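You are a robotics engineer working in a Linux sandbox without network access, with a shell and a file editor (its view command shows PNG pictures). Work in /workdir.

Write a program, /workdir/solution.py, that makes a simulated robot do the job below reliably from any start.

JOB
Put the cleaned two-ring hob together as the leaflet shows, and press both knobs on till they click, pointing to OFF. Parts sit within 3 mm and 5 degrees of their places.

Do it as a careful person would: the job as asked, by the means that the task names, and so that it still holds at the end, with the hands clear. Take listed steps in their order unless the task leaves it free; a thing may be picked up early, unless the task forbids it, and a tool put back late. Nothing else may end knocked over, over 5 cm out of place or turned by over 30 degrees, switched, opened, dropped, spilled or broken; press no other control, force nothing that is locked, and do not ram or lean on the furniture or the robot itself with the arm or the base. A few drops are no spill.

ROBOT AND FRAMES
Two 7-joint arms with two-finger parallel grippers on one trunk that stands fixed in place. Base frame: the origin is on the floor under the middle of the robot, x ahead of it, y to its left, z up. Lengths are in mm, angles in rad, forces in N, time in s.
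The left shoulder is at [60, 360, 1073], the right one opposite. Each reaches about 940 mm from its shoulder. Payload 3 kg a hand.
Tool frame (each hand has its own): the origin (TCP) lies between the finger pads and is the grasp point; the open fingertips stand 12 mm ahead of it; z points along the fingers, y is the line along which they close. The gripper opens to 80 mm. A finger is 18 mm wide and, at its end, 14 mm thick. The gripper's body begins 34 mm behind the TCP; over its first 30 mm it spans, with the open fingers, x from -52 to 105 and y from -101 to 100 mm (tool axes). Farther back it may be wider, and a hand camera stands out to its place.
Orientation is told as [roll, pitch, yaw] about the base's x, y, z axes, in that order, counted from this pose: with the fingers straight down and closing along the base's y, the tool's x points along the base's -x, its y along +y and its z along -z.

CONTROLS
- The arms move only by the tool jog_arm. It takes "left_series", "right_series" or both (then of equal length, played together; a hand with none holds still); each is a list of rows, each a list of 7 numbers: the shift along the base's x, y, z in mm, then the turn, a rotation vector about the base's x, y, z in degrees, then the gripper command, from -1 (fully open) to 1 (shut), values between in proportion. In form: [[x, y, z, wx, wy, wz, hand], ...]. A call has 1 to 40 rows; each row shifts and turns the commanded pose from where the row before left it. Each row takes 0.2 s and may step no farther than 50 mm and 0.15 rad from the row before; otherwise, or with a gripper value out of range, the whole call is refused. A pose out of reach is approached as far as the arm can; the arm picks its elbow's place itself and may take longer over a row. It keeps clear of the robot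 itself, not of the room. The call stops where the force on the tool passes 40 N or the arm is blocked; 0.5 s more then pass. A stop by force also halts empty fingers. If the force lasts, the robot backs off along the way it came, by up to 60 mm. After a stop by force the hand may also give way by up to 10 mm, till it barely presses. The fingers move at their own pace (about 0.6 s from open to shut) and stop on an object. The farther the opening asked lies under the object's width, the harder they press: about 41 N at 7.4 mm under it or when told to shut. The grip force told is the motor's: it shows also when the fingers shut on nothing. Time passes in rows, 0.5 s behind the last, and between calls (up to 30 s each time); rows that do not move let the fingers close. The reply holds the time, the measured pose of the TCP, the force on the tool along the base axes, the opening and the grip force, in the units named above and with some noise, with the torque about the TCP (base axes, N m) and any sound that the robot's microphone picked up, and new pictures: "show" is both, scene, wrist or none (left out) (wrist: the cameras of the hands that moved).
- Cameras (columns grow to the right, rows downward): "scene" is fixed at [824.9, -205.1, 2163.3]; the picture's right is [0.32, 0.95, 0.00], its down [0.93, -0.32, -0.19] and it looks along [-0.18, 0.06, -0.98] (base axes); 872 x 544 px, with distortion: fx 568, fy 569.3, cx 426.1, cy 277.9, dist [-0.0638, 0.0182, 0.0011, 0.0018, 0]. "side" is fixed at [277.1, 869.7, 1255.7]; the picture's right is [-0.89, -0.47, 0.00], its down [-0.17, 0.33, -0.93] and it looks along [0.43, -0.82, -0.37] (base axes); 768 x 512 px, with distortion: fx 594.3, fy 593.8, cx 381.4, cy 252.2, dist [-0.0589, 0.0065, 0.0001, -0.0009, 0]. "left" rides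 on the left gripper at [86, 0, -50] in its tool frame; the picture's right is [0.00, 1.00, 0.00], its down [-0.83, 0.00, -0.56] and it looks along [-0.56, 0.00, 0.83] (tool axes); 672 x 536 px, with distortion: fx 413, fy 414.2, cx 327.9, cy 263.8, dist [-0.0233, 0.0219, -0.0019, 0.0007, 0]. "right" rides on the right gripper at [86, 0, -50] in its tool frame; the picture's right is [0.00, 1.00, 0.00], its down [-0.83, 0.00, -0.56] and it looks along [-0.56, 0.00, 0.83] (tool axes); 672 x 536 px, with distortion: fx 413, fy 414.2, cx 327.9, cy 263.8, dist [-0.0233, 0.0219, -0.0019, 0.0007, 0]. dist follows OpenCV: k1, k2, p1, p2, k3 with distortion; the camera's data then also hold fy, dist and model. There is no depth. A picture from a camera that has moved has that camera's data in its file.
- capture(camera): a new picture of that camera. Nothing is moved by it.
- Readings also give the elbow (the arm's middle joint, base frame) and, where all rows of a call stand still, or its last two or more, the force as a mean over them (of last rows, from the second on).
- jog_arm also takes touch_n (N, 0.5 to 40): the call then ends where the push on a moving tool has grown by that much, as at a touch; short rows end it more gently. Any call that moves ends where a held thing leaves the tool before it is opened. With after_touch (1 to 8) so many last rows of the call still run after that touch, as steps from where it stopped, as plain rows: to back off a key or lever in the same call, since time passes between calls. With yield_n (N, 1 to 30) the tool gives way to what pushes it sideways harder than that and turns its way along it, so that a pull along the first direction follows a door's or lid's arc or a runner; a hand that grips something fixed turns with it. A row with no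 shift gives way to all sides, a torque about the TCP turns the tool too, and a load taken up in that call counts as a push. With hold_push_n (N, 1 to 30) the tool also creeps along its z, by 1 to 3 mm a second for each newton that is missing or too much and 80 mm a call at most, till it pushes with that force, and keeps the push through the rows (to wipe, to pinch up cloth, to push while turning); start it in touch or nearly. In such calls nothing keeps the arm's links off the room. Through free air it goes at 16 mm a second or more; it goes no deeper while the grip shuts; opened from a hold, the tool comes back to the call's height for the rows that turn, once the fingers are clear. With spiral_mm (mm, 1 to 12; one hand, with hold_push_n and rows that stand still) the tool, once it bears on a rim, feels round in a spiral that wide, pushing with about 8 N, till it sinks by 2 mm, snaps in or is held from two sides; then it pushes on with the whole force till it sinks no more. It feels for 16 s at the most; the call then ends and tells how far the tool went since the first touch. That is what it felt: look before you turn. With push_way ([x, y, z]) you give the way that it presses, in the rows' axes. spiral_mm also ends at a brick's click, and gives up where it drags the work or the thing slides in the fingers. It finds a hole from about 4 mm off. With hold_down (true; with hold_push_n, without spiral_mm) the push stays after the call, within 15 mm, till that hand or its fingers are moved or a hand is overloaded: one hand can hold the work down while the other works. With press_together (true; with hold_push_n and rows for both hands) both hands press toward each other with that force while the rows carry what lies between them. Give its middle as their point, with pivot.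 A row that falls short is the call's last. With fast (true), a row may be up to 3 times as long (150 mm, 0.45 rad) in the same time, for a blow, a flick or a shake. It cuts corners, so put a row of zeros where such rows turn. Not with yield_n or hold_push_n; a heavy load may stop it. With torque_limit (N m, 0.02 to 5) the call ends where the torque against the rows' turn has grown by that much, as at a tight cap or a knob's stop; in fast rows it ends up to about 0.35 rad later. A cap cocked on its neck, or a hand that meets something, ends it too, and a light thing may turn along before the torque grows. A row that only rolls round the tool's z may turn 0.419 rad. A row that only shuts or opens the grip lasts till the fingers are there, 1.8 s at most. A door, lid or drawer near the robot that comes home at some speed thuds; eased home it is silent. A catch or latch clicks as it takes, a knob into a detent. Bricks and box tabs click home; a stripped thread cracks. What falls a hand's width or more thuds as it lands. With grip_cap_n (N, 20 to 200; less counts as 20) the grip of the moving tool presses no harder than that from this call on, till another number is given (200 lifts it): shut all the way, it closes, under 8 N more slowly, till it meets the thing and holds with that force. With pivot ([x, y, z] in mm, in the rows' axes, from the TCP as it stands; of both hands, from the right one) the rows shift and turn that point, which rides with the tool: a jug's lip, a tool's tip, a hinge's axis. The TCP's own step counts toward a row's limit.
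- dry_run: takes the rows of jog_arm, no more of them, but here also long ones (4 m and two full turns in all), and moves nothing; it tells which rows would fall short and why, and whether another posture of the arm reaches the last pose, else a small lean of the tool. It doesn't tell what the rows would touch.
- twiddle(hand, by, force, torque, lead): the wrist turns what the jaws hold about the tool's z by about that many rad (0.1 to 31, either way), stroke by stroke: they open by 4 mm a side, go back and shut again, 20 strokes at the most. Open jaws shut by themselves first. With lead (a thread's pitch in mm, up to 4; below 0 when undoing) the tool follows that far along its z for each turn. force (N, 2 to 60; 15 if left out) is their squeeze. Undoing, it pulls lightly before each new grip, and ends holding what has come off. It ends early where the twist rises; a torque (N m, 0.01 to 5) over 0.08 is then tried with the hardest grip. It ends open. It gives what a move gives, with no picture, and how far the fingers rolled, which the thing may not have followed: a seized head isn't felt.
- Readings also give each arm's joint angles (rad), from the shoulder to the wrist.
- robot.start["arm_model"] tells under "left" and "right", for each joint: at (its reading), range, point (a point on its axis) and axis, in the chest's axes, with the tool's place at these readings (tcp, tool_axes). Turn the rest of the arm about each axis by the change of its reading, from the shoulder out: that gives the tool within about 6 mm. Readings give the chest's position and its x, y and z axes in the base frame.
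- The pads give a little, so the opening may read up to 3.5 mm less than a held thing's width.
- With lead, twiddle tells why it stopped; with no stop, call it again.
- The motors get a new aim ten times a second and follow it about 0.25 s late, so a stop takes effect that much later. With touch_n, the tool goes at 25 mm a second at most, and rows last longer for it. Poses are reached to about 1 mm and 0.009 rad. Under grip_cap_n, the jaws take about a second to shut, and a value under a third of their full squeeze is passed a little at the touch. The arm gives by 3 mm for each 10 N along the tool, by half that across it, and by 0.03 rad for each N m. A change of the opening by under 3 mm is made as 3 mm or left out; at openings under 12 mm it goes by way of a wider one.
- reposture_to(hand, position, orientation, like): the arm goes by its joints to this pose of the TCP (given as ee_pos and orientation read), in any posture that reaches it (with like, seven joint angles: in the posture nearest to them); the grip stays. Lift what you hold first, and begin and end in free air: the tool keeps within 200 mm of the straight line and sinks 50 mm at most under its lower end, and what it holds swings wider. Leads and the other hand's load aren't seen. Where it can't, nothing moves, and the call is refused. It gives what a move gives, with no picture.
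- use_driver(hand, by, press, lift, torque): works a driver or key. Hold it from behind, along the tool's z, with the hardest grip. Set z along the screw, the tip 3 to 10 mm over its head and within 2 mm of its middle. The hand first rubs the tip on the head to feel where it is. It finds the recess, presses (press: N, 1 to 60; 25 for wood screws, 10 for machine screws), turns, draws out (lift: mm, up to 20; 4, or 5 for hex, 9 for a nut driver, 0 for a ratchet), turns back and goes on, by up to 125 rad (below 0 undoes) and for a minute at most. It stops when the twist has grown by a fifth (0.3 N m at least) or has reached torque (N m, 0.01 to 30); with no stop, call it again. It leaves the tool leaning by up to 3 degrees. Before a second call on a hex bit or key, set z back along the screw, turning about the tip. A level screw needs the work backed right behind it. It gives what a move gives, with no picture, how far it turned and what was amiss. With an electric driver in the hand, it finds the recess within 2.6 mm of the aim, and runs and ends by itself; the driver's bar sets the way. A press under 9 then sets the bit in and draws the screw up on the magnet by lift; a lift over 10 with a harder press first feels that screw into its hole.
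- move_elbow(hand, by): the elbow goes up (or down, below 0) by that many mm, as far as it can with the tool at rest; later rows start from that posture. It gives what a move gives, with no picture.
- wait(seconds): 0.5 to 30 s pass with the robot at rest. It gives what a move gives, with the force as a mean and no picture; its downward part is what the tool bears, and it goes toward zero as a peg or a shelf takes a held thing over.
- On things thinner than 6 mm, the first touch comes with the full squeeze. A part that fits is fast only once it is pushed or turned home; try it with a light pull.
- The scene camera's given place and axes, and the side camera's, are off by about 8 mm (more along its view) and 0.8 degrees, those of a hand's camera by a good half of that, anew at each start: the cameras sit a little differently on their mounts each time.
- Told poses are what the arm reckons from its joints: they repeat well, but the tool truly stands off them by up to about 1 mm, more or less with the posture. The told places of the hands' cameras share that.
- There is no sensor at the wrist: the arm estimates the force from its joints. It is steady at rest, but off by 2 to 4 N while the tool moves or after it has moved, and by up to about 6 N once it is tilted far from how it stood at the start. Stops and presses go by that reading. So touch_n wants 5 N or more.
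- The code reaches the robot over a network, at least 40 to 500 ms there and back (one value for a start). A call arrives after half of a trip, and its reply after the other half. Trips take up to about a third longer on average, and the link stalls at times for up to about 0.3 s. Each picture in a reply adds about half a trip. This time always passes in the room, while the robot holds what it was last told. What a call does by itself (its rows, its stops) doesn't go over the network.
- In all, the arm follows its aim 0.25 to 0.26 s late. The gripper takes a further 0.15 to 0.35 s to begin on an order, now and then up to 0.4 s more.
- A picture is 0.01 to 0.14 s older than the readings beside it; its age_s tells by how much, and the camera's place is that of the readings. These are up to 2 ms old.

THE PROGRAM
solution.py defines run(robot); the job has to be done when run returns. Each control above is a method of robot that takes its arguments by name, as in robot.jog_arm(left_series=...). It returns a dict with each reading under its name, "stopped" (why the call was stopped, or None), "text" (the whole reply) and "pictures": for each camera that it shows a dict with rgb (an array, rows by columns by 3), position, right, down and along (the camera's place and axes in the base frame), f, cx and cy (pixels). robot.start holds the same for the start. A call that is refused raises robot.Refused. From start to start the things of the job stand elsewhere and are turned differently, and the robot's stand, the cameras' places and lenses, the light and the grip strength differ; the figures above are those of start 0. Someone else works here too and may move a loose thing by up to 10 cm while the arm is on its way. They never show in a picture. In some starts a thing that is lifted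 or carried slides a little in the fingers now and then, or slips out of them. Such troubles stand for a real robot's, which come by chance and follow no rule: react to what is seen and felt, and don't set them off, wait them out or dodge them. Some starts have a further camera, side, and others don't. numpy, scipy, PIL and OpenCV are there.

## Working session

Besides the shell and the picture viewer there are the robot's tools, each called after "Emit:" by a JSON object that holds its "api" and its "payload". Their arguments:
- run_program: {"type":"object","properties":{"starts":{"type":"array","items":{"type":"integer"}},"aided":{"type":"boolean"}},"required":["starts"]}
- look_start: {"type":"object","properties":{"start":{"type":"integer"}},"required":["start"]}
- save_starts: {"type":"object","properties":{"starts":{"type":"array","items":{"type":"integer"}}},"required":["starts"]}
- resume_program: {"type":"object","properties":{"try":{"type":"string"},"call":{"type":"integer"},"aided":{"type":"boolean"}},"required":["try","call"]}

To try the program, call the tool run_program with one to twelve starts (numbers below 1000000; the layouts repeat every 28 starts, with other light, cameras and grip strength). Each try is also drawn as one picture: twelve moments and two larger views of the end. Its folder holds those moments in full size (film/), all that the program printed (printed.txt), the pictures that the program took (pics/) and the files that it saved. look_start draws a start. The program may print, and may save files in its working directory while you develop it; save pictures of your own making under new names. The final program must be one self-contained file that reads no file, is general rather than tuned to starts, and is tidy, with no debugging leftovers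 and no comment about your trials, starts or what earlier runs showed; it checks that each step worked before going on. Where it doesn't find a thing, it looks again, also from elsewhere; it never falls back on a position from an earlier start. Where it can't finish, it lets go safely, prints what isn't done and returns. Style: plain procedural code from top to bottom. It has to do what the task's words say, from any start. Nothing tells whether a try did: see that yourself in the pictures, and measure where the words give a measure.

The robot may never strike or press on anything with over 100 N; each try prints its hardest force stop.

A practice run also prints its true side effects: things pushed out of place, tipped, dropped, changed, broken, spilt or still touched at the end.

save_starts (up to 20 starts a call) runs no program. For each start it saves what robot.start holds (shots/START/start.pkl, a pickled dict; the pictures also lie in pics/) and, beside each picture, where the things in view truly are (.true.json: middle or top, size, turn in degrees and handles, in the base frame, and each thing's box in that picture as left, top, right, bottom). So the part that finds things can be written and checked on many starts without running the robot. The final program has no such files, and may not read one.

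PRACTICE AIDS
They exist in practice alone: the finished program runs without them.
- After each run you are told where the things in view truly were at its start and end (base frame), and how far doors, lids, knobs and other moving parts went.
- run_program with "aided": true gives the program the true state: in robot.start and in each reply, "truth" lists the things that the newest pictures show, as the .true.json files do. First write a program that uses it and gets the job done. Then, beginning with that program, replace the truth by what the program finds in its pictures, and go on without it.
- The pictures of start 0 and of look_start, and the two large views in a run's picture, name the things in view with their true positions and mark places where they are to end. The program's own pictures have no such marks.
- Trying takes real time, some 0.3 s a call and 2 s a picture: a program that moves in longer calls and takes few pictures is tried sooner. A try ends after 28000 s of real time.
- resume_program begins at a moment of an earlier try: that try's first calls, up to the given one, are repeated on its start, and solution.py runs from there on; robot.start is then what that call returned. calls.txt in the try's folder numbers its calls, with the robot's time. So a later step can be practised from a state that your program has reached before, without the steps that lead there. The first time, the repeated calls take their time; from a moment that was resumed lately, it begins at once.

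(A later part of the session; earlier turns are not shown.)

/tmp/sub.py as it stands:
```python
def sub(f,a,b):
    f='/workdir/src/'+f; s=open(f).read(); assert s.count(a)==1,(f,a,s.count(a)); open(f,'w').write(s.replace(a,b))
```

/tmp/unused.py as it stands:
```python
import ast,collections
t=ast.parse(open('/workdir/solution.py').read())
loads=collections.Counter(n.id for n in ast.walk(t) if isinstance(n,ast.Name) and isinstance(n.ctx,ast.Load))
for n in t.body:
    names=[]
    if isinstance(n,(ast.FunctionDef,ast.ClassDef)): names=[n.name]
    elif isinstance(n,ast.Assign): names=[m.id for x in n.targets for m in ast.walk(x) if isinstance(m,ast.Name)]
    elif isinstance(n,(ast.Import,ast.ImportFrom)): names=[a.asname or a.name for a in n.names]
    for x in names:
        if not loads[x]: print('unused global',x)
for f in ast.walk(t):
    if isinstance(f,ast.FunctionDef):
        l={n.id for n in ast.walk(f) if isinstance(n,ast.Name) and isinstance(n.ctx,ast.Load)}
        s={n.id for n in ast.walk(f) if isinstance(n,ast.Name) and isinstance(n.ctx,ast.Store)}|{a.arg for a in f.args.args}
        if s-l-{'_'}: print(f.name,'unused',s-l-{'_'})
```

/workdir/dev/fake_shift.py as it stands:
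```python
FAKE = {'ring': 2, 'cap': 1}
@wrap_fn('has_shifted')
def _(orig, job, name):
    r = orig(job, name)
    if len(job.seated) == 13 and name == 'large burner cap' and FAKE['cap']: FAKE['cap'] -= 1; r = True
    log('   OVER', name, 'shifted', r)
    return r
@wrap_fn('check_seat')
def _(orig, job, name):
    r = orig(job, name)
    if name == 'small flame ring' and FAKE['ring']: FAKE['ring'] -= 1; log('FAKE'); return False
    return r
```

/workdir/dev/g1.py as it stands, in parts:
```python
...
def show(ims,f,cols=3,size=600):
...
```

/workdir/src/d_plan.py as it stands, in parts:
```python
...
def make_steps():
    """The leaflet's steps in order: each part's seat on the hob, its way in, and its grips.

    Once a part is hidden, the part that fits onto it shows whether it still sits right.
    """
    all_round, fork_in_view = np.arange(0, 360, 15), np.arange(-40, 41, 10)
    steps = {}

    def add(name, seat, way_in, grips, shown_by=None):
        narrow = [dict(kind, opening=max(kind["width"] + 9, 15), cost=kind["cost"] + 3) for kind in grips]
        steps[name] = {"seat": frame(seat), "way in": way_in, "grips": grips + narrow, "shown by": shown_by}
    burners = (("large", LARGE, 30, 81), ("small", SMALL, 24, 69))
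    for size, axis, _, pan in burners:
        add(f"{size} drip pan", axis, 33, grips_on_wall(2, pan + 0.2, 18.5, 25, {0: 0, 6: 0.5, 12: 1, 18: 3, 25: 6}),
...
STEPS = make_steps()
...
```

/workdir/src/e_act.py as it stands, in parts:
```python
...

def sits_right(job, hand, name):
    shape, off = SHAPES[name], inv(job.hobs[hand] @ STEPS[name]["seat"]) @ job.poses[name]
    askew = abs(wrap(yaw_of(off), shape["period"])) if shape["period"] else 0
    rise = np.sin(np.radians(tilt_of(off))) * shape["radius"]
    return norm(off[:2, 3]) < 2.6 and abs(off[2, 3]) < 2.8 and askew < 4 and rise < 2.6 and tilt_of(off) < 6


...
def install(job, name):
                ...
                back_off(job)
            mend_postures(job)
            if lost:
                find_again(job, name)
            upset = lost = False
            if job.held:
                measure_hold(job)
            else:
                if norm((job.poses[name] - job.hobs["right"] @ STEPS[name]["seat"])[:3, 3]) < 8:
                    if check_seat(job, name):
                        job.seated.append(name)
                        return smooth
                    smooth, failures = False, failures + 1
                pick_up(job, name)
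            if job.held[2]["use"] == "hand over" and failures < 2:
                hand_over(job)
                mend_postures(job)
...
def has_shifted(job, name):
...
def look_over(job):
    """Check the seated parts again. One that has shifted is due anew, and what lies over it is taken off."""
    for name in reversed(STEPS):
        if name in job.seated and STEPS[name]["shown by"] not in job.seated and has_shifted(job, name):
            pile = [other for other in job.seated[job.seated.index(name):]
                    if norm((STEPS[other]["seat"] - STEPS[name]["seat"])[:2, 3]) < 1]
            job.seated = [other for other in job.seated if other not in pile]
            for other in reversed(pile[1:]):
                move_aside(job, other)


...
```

Emit:
{"api": "run_program", "payload": {"starts": [204,211,218], "aided": true}}

```text
start 204: the program ran to its end; ended at 1637 s after 520 calls; force stops 0; side effects: none; picture: runs/037_start204/film.png
truly, at the start (base frame, mm): large drip pan middle [852.0, 302.0, 832.0], turned -91.0 degrees; large burner head middle [574.0, -613.0, 836.0], turned 95.0 degrees; large flame ring middle [694.0, 454.0, 832.0], turned -91.0 degrees; large burner cap middle [843.0, 501.0, 830.0], turned 76.0 degrees; large pan support middle [655.0, 299.0, 861.0], turned -91.0 degrees; small drip pan middle [814.0, -446.0, 832.0], turned 90.0 degrees; small burner head middle [600.0, 447.0, 836.0], turned -51.0 degrees; small flame ring middle [894.0, -599.0, 832.0], turned 170.0 degrees; small burner cap middle [598.0, -698.0, 830.0], turned 2.0 degrees; small pan support middle [644.0, -450.0, 856.0], turned -90.0 degrees; wok ring middle [851.0, -725.0, 834.0], turned 85.0 degrees; two-ring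 hob knob middle [929.0, 521.0, 837.0], turned 17.0 degrees; two-ring hob knob middle [711.0, -746.0, 834.0], turned 47.0 degrees; two-ring hob middle [701.0, -90.0, 875.0], turned -90.0 degrees; leaflet middle [898.0, -80.0, 1090.0], turned -90.0 degrees; drying mat middle [750.0, -535.0, 821.0], turned -90.0 degrees
truly, at the end (base frame, mm): large drip pan middle [728.0, 50.0, 907.0], turned -135.0 degrees; large burner head middle [724.0, 51.0, 917.0], turned -90.0 degrees; large flame ring middle [729.0, 50.0, 931.0], turned -61.0 degrees; large burner cap middle [729.0, 50.0, 942.0], turned 76.0 degrees; large pan support middle [756.0, 401.0, 861.0], turned -90.0 degrees; small drip pan middle [729.0, -215.0, 907.0], turned 90.0 degrees; small burner head middle [725.0, -215.0, 917.0], turned -90.0 degrees; small flame ring middle [729.0, -215.0, 931.0], turned 170.0 degrees; small burner cap middle [729.0, -215.0, 942.0], turned 2.0 degrees; small pan support middle [730.0, -217.0, 931.0], turned -179.0 degrees; wok ring middle [621.0, 280.0, 835.0], turned 84.0 degrees; two-ring hob knob middle [601.0, -40.0, 915.0], turned -90.0 degrees; two-ring hob knob middle [601.0, -120.0, 915.0], turned -90.0 degrees; drying mat middle [752.0, 368.0, 821.0], turned -91.0 degrees; drying mat middle [750.0, -535.0, 821.0], turned -90.0 degrees
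truly, parts that move: top left dish cupboard drawer slides from 0 (shut) to 308 (open) mm: 0 at the start, 0 to 0 on the way, 0 at the end; top right dish cupboard drawer slides from 0 (shut) to 308 (open) mm: 0 at the start, 0 to 0 on the way, 0 at the end; left dish cupboard door turns from 0 (shut) to 108 (open) degrees: 0 at the start, 0 to 0 on the way, 0 at the end
left knob: there was no room to grip the left knob
large flame ring: the large flame ring is not seen in its place
large burner head: the large burner head is not seen in its place
large burner head: the large burner head is not seen in its place
large burner head: the left hand cannot look there
large burner head: there was no room to grip the large burner head
large burner head: the right hand cannot look there
Stopped: the large burner head was not found
Not done: large burner head, large flame ring, large burner cap, large pan support, wok ring

start 211: the program ran to its end; ended at 1319 s after 470 calls; force stops 0; side effects: none; picture: runs/037_start211/film.png
truly, at the start (base frame, mm): large drip pan middle [848.0, 312.0, 832.0], turned -91.0 degrees; large burner head middle [594.0, -608.0, 836.0], turned -51.0 degrees; large flame ring middle [685.0, 502.0, 832.0], turned -136.0 degrees; large burner cap middle [782.0, 522.0, 830.0], turned 117.0 degrees; large pan support middle [634.0, 296.0, 861.0], turned 177.0 degrees; small drip pan middle [829.0, -468.0, 832.0], turned -91.0 degrees; small burner head middle [572.0, 520.0, 836.0], turned -75.0 degrees; small flame ring middle [849.0, -580.0, 832.0], turned 99.0 degrees; small burner cap middle [703.0, -747.0, 827.0], turned 1.0 degrees; small pan support middle [642.0, -460.0, 856.0], turned -91.0 degrees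; wok ring middle [855.0, -693.0, 835.0], turned -6.0 degrees; two-ring hob knob middle [831.0, 434.0, 837.0], turned 1.0 degrees; two-ring hob knob middle [745.0, -577.0, 837.0], turned 123.0 degrees; two-ring hob middle [701.0, -90.0, 875.0], turned -90.0 degrees; leaflet middle [898.0, -80.0, 1090.0], turned -90.0 degrees; drying mat middle [748.0, 379.0, 821.0], turned -91.0 degrees
truly, at the end (base frame, mm): large drip pan middle [729.0, 50.0, 907.0], turned -137.0 degrees; large burner head middle [725.0, 50.0, 917.0], turned -89.0 degrees; large flame ring middle [730.0, 50.0, 931.0], turned -136.0 degrees; large burner cap middle [730.0, 50.0, 942.0], turned 117.0 degrees; large pan support middle [648.0, 310.0, 861.0], turned 90.0 degrees; small drip pan middle [729.0, -215.0, 907.0], turned -75.0 degrees; small burner head middle [725.0, -215.0, 917.0], turned -90.0 degrees; small flame ring middle [729.0, -215.0, 931.0], turned 129.0 degrees; small burner cap middle [729.0, -215.0, 942.0], turned 1.0 degrees; small pan support middle [729.0, -215.0, 931.0], turned -90.0 degrees; wok ring middle [621.0, -441.0, 835.0], turned -7.0 degrees; two-ring hob knob middle [601.0, -40.0, 915.0], turned -90.0 degrees; two-ring hob knob middle [601.0, -120.0, 915.0], turned -90.0 degrees; drying mat middle [749.0, 379.0, 821.0], turned -91.0 degrees; drying mat middle [747.0, -547.0, 821.0], turned -91.0 degrees
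truly, parts that move: top left dish cupboard drawer slides from 0 (shut) to 308 (open) mm: 0 at the start, 0 to 0 on the way, 0 at the end; top right dish cupboard drawer slides from 0 (shut) to 308 (open) mm: 0 at the start, 0 to 0 on the way, 0 at the end; left dish cupboard door turns from 0 (shut) to 108 (open) degrees: 0 at the start, 0 to 0 on the way, 0 at the end
large flame ring: the large flame ring is not seen in its place
large burner head: the large burner head is not seen in its place
large burner head: the large burner head is not seen in its place
large burner head: the left hand cannot look there
large burner head: the left hand cannot look there
large burner head: the right hand cannot look there
Stopped: the large burner head was not found
Not done: large burner head, large flame ring, large burner cap, large pan support, wok ring

start 218: the program ran to its end; ended at 1354 s after 485 calls; force stops 0; side effects: none; picture: runs/037_start218/film.png
truly, at the start (base frame, mm): large drip pan middle [851.0, 305.0, 832.0], turned -90.0 degrees; large burner head middle [867.0, -751.0, 833.0], turned -16.0 degrees; large flame ring middle [691.0, 455.0, 832.0], turned -90.0 degrees; large burner cap middle [914.0, 485.0, 830.0], turned 101.0 degrees; large pan support middle [654.0, 300.0, 861.0], turned -90.0 degrees; small drip pan middle [831.0, -455.0, 832.0], turned -90.0 degrees; small burner head middle [578.0, 476.0, 836.0], turned -77.0 degrees; small flame ring middle [555.0, -588.0, 832.0], turned -2.0 degrees; small burner cap middle [728.0, -584.0, 830.0], turned 49.0 degrees; small pan support middle [644.0, -450.0, 856.0], turned -90.0 degrees; wok ring middle [861.0, -615.0, 835.0], turned 0.0 degrees; two-ring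 hob knob middle [794.0, 524.0, 837.0], turned -158.0 degrees; two-ring hob knob middle [704.0, -793.0, 834.0], turned 143.0 degrees; two-ring hob middle [701.0, -90.0, 875.0], turned -90.0 degrees; leaflet middle [898.0, -80.0, 1090.0], turned -90.0 degrees; drying mat middle [750.0, 370.0, 821.0], turned -90.0 degrees
truly, at the end (base frame, mm): large drip pan middle [730.0, 49.0, 907.0], turned -122.0 degrees; large burner head middle [725.0, 50.0, 917.0], turned -89.0 degrees; large flame ring middle [730.0, 50.0, 931.0], turned -60.0 degrees; large burner cap middle [730.0, 49.0, 942.0], turned 86.0 degrees; large pan support middle [649.0, 311.0, 861.0], turned -90.0 degrees; small drip pan middle [729.0, -215.0, 907.0], turned -46.0 degrees; small burner head middle [725.0, -215.0, 917.0], turned -90.0 degrees; small flame ring middle [730.0, -214.0, 931.0], turned -2.0 degrees; small burner cap middle [729.0, -215.0, 942.0], turned 63.0 degrees; small pan support middle [730.0, -215.0, 931.0], turned -90.0 degrees; wok ring middle [621.0, -441.0, 835.0], turned 90.0 degrees; two-ring hob knob middle [601.0, -40.0, 915.0], turned -90.0 degrees; two-ring hob knob middle [601.0, -120.0, 915.0], turned -90.0 degrees; drying mat middle [750.0, 370.0, 821.0], turned -90.0 degrees; drying mat middle [750.0, -535.0, 821.0], turned -90.0 degrees
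truly, parts that move: top left dish cupboard drawer slides from 0 (shut) to 308 (open) mm: 0 at the start, 0 to 0 on the way, 0 at the end; top right dish cupboard drawer slides from 0 (shut) to 308 (open) mm: 0 at the start, 0 to 0 on the way, 0 at the end; left dish cupboard door turns from 0 (shut) to 108 (open) degrees: 0 at the start, 0 to 0 on the way, 0 at the end; right dish cupboard door turns from 0 (shut) to 108 (open) degrees: 0 at the start, 0 to 0 on the way, 0 at the end
large flame ring: the large flame ring is not seen in its place
large burner head: the large burner head is not seen in its place
large burner head: the large burner head is not seen in its place
large burner head: the left hand cannot look there
large burner head: the left hand cannot look there
large burner head: the right hand cannot look there
Stopped: the large burner head was not found
Not done: large burner head, large flame ring, large burner cap, large pan support, wok ring
```

```bash
cd /workdir && cat > /tmp/e3.py <<'EOF'
exec(open('/tmp/sub.py').read())
sub('e_act.py','''def sits_right(job''','''def distance_from_seat(job, name):
    return norm((job.poses[name] - job.hobs["right"] @ STEPS[name]["seat"])[:3, 3])


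def sits_right(job''')
sub('e_act.py','''if norm((job.poses[name] - job.hobs["right"] @ STEPS[name]["seat"])[:3, 3]) < 8:''','''if distance_from_seat(job, name) < 8:''')
sub('e_act.py','''        if name in job.seated and STEPS[name]["shown by"] not in job.seated and has_shifted(job, name):
''','''        cover = STEPS[name]["hidden by"]
        if name in job.seated and not (cover and distance_from_seat(job, cover) < 45) and has_shifted(job, name):
''')
sub('d_plan.py','shown_by=None','hidden_by=None')
sub('d_plan.py','"shown by": shown_by','"hidden by": hidden_by')
sub('d_plan.py','''    """The leaflet's steps in order: each part's seat on the hob, its way in, and its grips.

    Once a part is hidden, the part that fits onto it shows whether it still sits right.
    """
''','''    """The leaflet's steps in order: each part's seat on the hob, its way in, its grips, and what later hides it."""
''')
sub('e_act.py','''    """Check the seated parts again. One that has shifted is due anew, and what lies over it is taken off."""''',
'''    """Check the seated parts that show. One that has shifted is due anew, and what lies over it is taken off."""''')
EOF
python3 /tmp/e3.py; sh dev/mkd.sh dev/fake_shift.py; grep -n -A12 "^== left knob" runs/037_start204/log.txt | cut -c1-200 | head -50; grep -B3 -A30 "FAKE" runs/037_start211/log.txt | cut -c1-150 | grep -v "touch_n\|hold v" | head -60
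```

```text
205:== left knob call 307 t 607.3 cpu 77
206-   pick plan None
207-   pick plan None
208-PRINT left knob: there was no room to grip the left knob
209-  find_again left knob (931.4,521.0,821.3 y105.2 t3.6)
210-   look v81 q0.87 (929.7,521.5,823.4 y107.4 t1.1) moved [-1.4 -0.2  2.3]  ERR [0.5 0.3 0.7] dyaw 0 ttilt 0
211-  found (929.7,521.5,823.4 y107.4 t1.1) pics 80 81 cpu 2
212-   pick plan ('left', '(925.7,521.1,841.6 y2.1 t33.7)', 35, 'set down', 'reach 701')
213-   look v82 q0.79 (930.0,521.6,823.6 y106.3 t3.3) moved [0.3 0.  0.2]  ERR [0.3 0.2 0.9] dyaw -1 ttilt 0
214-   pick plan ('left', '(925.6,521.0,841.7 y1.0 t33.1)', 35, 'set down', 'reach 702')
215-      #317 l {'touch_n': 8} [925.5 521.1 841.7] F [-1.5, 1.9, -0.6] gap 57.1  []
216-   hold v83 q0.68 gap 34.6 (929.1,520.6,848.7 y105.4 t1.3) change [-0.2  1.4 -0. ] [ 2.4  1.2 -0.6]  ERR [-0.2 -0.3  1. ] dyaw -2 ttilt 0
217-   put plan: set down (594.0,-290.1,898.1 y60.0 t0.0) hand (592.0,-288.1,916.4 y-44.8 t32.1)
   lowered to (727.9,-215.6,940.2 y-0.0 t15.7) miss [-0.4  0.1  1.2] reach 545
   look v41 q0.80 (730.1,-215.8,920.7 y44.8 t0.3) moved [ 1.7 -0.2 -1.4]  ERR [ 0.1 -0.8 -1.1] dyaw 0 ttilt 0
   seat True (1.3,-0.2,-0.2 y44.9 t0.3)
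FAKE
   pick plan ('right', '(730.0,-215.7,941.4 y-0.2 t0.3)', 47, 'seat', 'reach 602')
   look v42 q0.82 (729.8,-215.7,920.9 y44.8 t0.1) moved [-0.2  0.1  0.2]  ERR [-0.2 -0.7 -0.9] dyaw 0 ttilt 0
   pick plan ('right', '(729.8,-215.7,941.6 y-0.2 t0.1)', 47, 'seat', 'reach 602')
   lowered to (729.1,-215.5,941.6 y0.0 t0.4) miss [ 0.6 -0.1  0.5] reach 603
   look v45 q0.78 (729.5,-215.5,920.9 y44.8 t0.1) moved [ 0.1  0.1 -0.6]  ERR [ 0.5 -0.5 -0.9] dyaw 0 ttilt 0
   seat True (0.8,0.0,-0.0 y44.9 t0.1)
FAKE
   pick plan ('right', '(729.5,-215.6,941.6 y-0.2 t0.1)', 47, 'seat', 'reach 601')
   look v46 q0.81 (729.7,-215.9,920.8 y44.8 t0.3) moved [ 0.2 -0.4 -0.2]  ERR [ 0.7 -0.9 -1. ] dyaw 0 ttilt 0
   pick plan ('right', '(729.6,-215.9,941.5 y-0.2 t0.3)', 47, 'seat', 'reach 601')
   put plan: set down (647.9,-80.5,896.8 y-0.1 t0.0) hand (648.4,-80.9,917.1 y-45.0 t0.2)
   put plan: set down (647.9,-80.5,896.8 y-0.1 t0.0) hand (648.0,-80.6,917.5 y-45.0 t0.3)
   lowered to (648.0,-80.6,917.5 y-45.0 t0.3) miss [0.2 0.  0.3] reach 566
   look v49 q0.80 (729.8,48.7,921.0 y-0.1 t0.3) moved [ 0.1  0.2 -0.6]  ERR [-0.2 -0.3 -0.8] dyaw 0 ttilt 0
   seat True (0.8,-0.7,0.1 y-0.0 t0.3)
   OVER large flame ring shifted False
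   look v50 q0.75 (729.5,-216.0,902.8 y-0.3 t0.6) moved [ 0.7  0.2 -0.4]  ERR [-0.6 -0.8 -1.2] dyaw -0 ttilt 0
   seat True (0.8,-0.4,-0.1 y-0.2 t0.6)
   OVER small burner head shifted False
   look v51 q0.81 (729.1,-216.2,897.4 y15.1 t0.4) moved [ 0.1 -0.1  0.1]  ERR [ 0.1 -1.2 -0.9] dyaw 0 ttilt 0
   seat True (0.3,-0.6,0.4 y15.2 t0.4)
   OVER small drip pan shifted False
   look v52 q0.69 (729.3,49.1,897.1 y-45.1 t0.2) moved [ 0.1  0.9 -1.5]  ERR [ 0.3 -0.8 -1.3] dyaw 0 ttilt 0
   seat True (0.3,-0.3,0.1 y-45.0 t0.2)
   OVER large drip pan shifted False
== small flame ring call 190 t 386.6 cpu 63
   pick plan ('right', '(648.1,-80.5,917.8 y-30.0 t0.1)', 47, 'seat', 'reach 566')
   look v53 q0.80 (648.4,-80.4,896.7 y-0.0 t0.2) moved [ 0.3  0.1 -0.4]  ERR [ 0.4 -0.4 -1.1] dyaw 0 ttilt 0
   pick plan ('right', '(648.4,-80.4,917.4 y-30.0 t0.2)', 47, 'seat', 'reach 566')
```

Emit:
{"api": "run_program", "payload": {"starts": [204,211], "aided": true}}

```text
start 204: the program ran to its end; ended at 920 s after 462 calls; force stops 0; side effects: none; picture: runs/038_start204/film.png
truly, at the start (base frame, mm): large drip pan middle [852.0, 302.0, 832.0], turned -91.0 degrees; large burner head middle [574.0, -613.0, 836.0], turned 95.0 degrees; large flame ring middle [694.0, 454.0, 832.0], turned -91.0 degrees; large burner cap middle [843.0, 501.0, 830.0], turned 76.0 degrees; large pan support middle [655.0, 299.0, 861.0], turned -91.0 degrees; small drip pan middle [814.0, -446.0, 832.0], turned 90.0 degrees; small burner head middle [600.0, 447.0, 836.0], turned -51.0 degrees; small flame ring middle [894.0, -599.0, 832.0], turned 170.0 degrees; small burner cap middle [598.0, -698.0, 830.0], turned 2.0 degrees; small pan support middle [644.0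, -450.0, 856.0], turned -90.0 degrees; wok ring middle [851.0, -725.0, 834.0], turned 85.0 degrees; two-ring hob knob middle [929.0, 521.0, 837.0], turned 17.0 degrees; two-ring hob knob middle [711.0, -746.0, 834.0], turned 47.0 degrees; two-ring hob middle [701.0, -90.0, 875.0], turned -90.0 degrees; leaflet middle [898.0, -80.0, 1090.0], turned -90.0 degrees; drying mat middle [750.0, -535.0, 821.0], turned -90.0 degrees
truly, at the end (base frame, mm): large drip pan middle [729.0, 50.0, 907.0], turned -151.0 degrees; large burner head middle [724.0, 50.0, 917.0], turned -90.0 degrees; large flame ring middle [730.0, 50.0, 931.0], turned -61.0 degrees; large burner cap middle [730.0, 49.0, 942.0], turned 76.0 degrees; large pan support middle [729.0, 50.0, 936.0], turned -90.0 degrees; small drip pan middle [730.0, -215.0, 907.0], turned 90.0 degrees; small burner head middle [725.0, -215.0, 917.0], turned -90.0 degrees; small flame ring middle [730.0, -215.0, 931.0], turned 169.0 degrees; small burner cap middle [729.0, -215.0, 942.0], turned 2.0 degrees; small pan support middle [730.0, -215.0, 931.0], turned -90.0 degrees; wok ring middle [730.0, 50.0, 976.0], turned 85.0 degrees; two-ring hob knob middle [601.0, -40.0, 915.0], turned -90.0 degrees; two-ring hob knob middle [601.0, -120.0, 915.0], turned -90.0 degrees; drying mat middle [752.0, 368.0, 821.0], turned -91.0 degrees; drying mat middle [750.0, -535.0, 821.0], turned -90.0 degrees
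truly, parts that move: top left dish cupboard drawer slides from 0 (shut) to 308 (open) mm: 0 at the start, 0 to 0 on the way, 0 at the end; top right dish cupboard drawer slides from 0 (shut) to 308 (open) mm: 0 at the start, 0 to 0 on the way, 0 at the end; left dish cupboard door turns from 0 (shut) to 108 (open) degrees: 0 at the start, 0 to 0 on the way, 0 at the end
The hob is put together.

start 211: the program ran to its end; ended at 860 s after 432 calls; force stops 0; side effects: none; picture: runs/038_start211/film.png
truly, at the start (base frame, mm): large drip pan middle [848.0, 312.0, 832.0], turned -91.0 degrees; large burner head middle [594.0, -608.0, 836.0], turned -51.0 degrees; large flame ring middle [685.0, 502.0, 832.0], turned -136.0 degrees; large burner cap middle [782.0, 522.0, 830.0], turned 117.0 degrees; large pan support middle [634.0, 296.0, 861.0], turned 177.0 degrees; small drip pan middle [829.0, -468.0, 832.0], turned -91.0 degrees; small burner head middle [572.0, 520.0, 836.0], turned -75.0 degrees; small flame ring middle [849.0, -580.0, 832.0], turned 99.0 degrees; small burner cap middle [703.0, -747.0, 827.0], turned 1.0 degrees; small pan support middle [642.0, -460.0, 856.0], turned -91.0 degrees; wok ring middle [855.0, -693.0, 835.0], turned -6.0 degrees; two-ring hob knob middle [831.0, 434.0, 837.0], turned 1.0 degrees; two-ring hob knob middle [745.0, -577.0, 837.0], turned 123.0 degrees; two-ring hob middle [701.0, -90.0, 875.0], turned -90.0 degrees; leaflet middle [898.0, -80.0, 1090.0], turned -90.0 degrees; drying mat middle [748.0, 379.0, 821.0], turned -91.0 degrees
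truly, at the end (base frame, mm): large drip pan middle [729.0, 50.0, 907.0], turned -136.0 degrees; large burner head middle [725.0, 51.0, 917.0], turned -90.0 degrees; large flame ring middle [729.0, 50.0, 931.0], turned -136.0 degrees; large burner cap middle [730.0, 50.0, 942.0], turned 117.0 degrees; large pan support middle [729.0, 50.0, 936.0], turned 180.0 degrees; small drip pan middle [729.0, -215.0, 907.0], turned -75.0 degrees; small burner head middle [724.0, -215.0, 917.0], turned -90.0 degrees; small flame ring middle [730.0, -215.0, 931.0], turned 129.0 degrees; small burner cap middle [729.0, -215.0, 942.0], turned 1.0 degrees; small pan support middle [729.0, -216.0, 931.0], turned -90.0 degrees; wok ring middle [729.0, 50.0, 976.0], turned -8.0 degrees; two-ring hob knob middle [601.0, -40.0, 915.0], turned -90.0 degrees; two-ring hob knob middle [601.0, -120.0, 915.0], turned -90.0 degrees; drying mat middle [749.0, 379.0, 821.0], turned -91.0 degrees; drying mat middle [747.0, -547.0, 821.0], turned -91.0 degrees
truly, parts that move: top left dish cupboard drawer slides from 0 (shut) to 308 (open) mm: 0 at the start, 0 to 0 on the way, 0 at the end; top right dish cupboard drawer slides from 0 (shut) to 308 (open) mm: 0 at the start, 0 to 0 on the way, 0 at the end; left dish cupboard door turns from 0 (shut) to 108 (open) degrees: 0 at the start, 0 to 0 on the way, 0 at the end
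The hob is put together.
```

```bash
cd /workdir && cat src/[a-e]_*.py > solution.py && python3 /tmp/unused.py; awk 'length>120' solution.py; wc -l solution.py; cp solution.py keep/clean_v2.py; grep -n "open(\|pickle\|truth" solution.py
```

```text
unused global run
1569 solution.py
```

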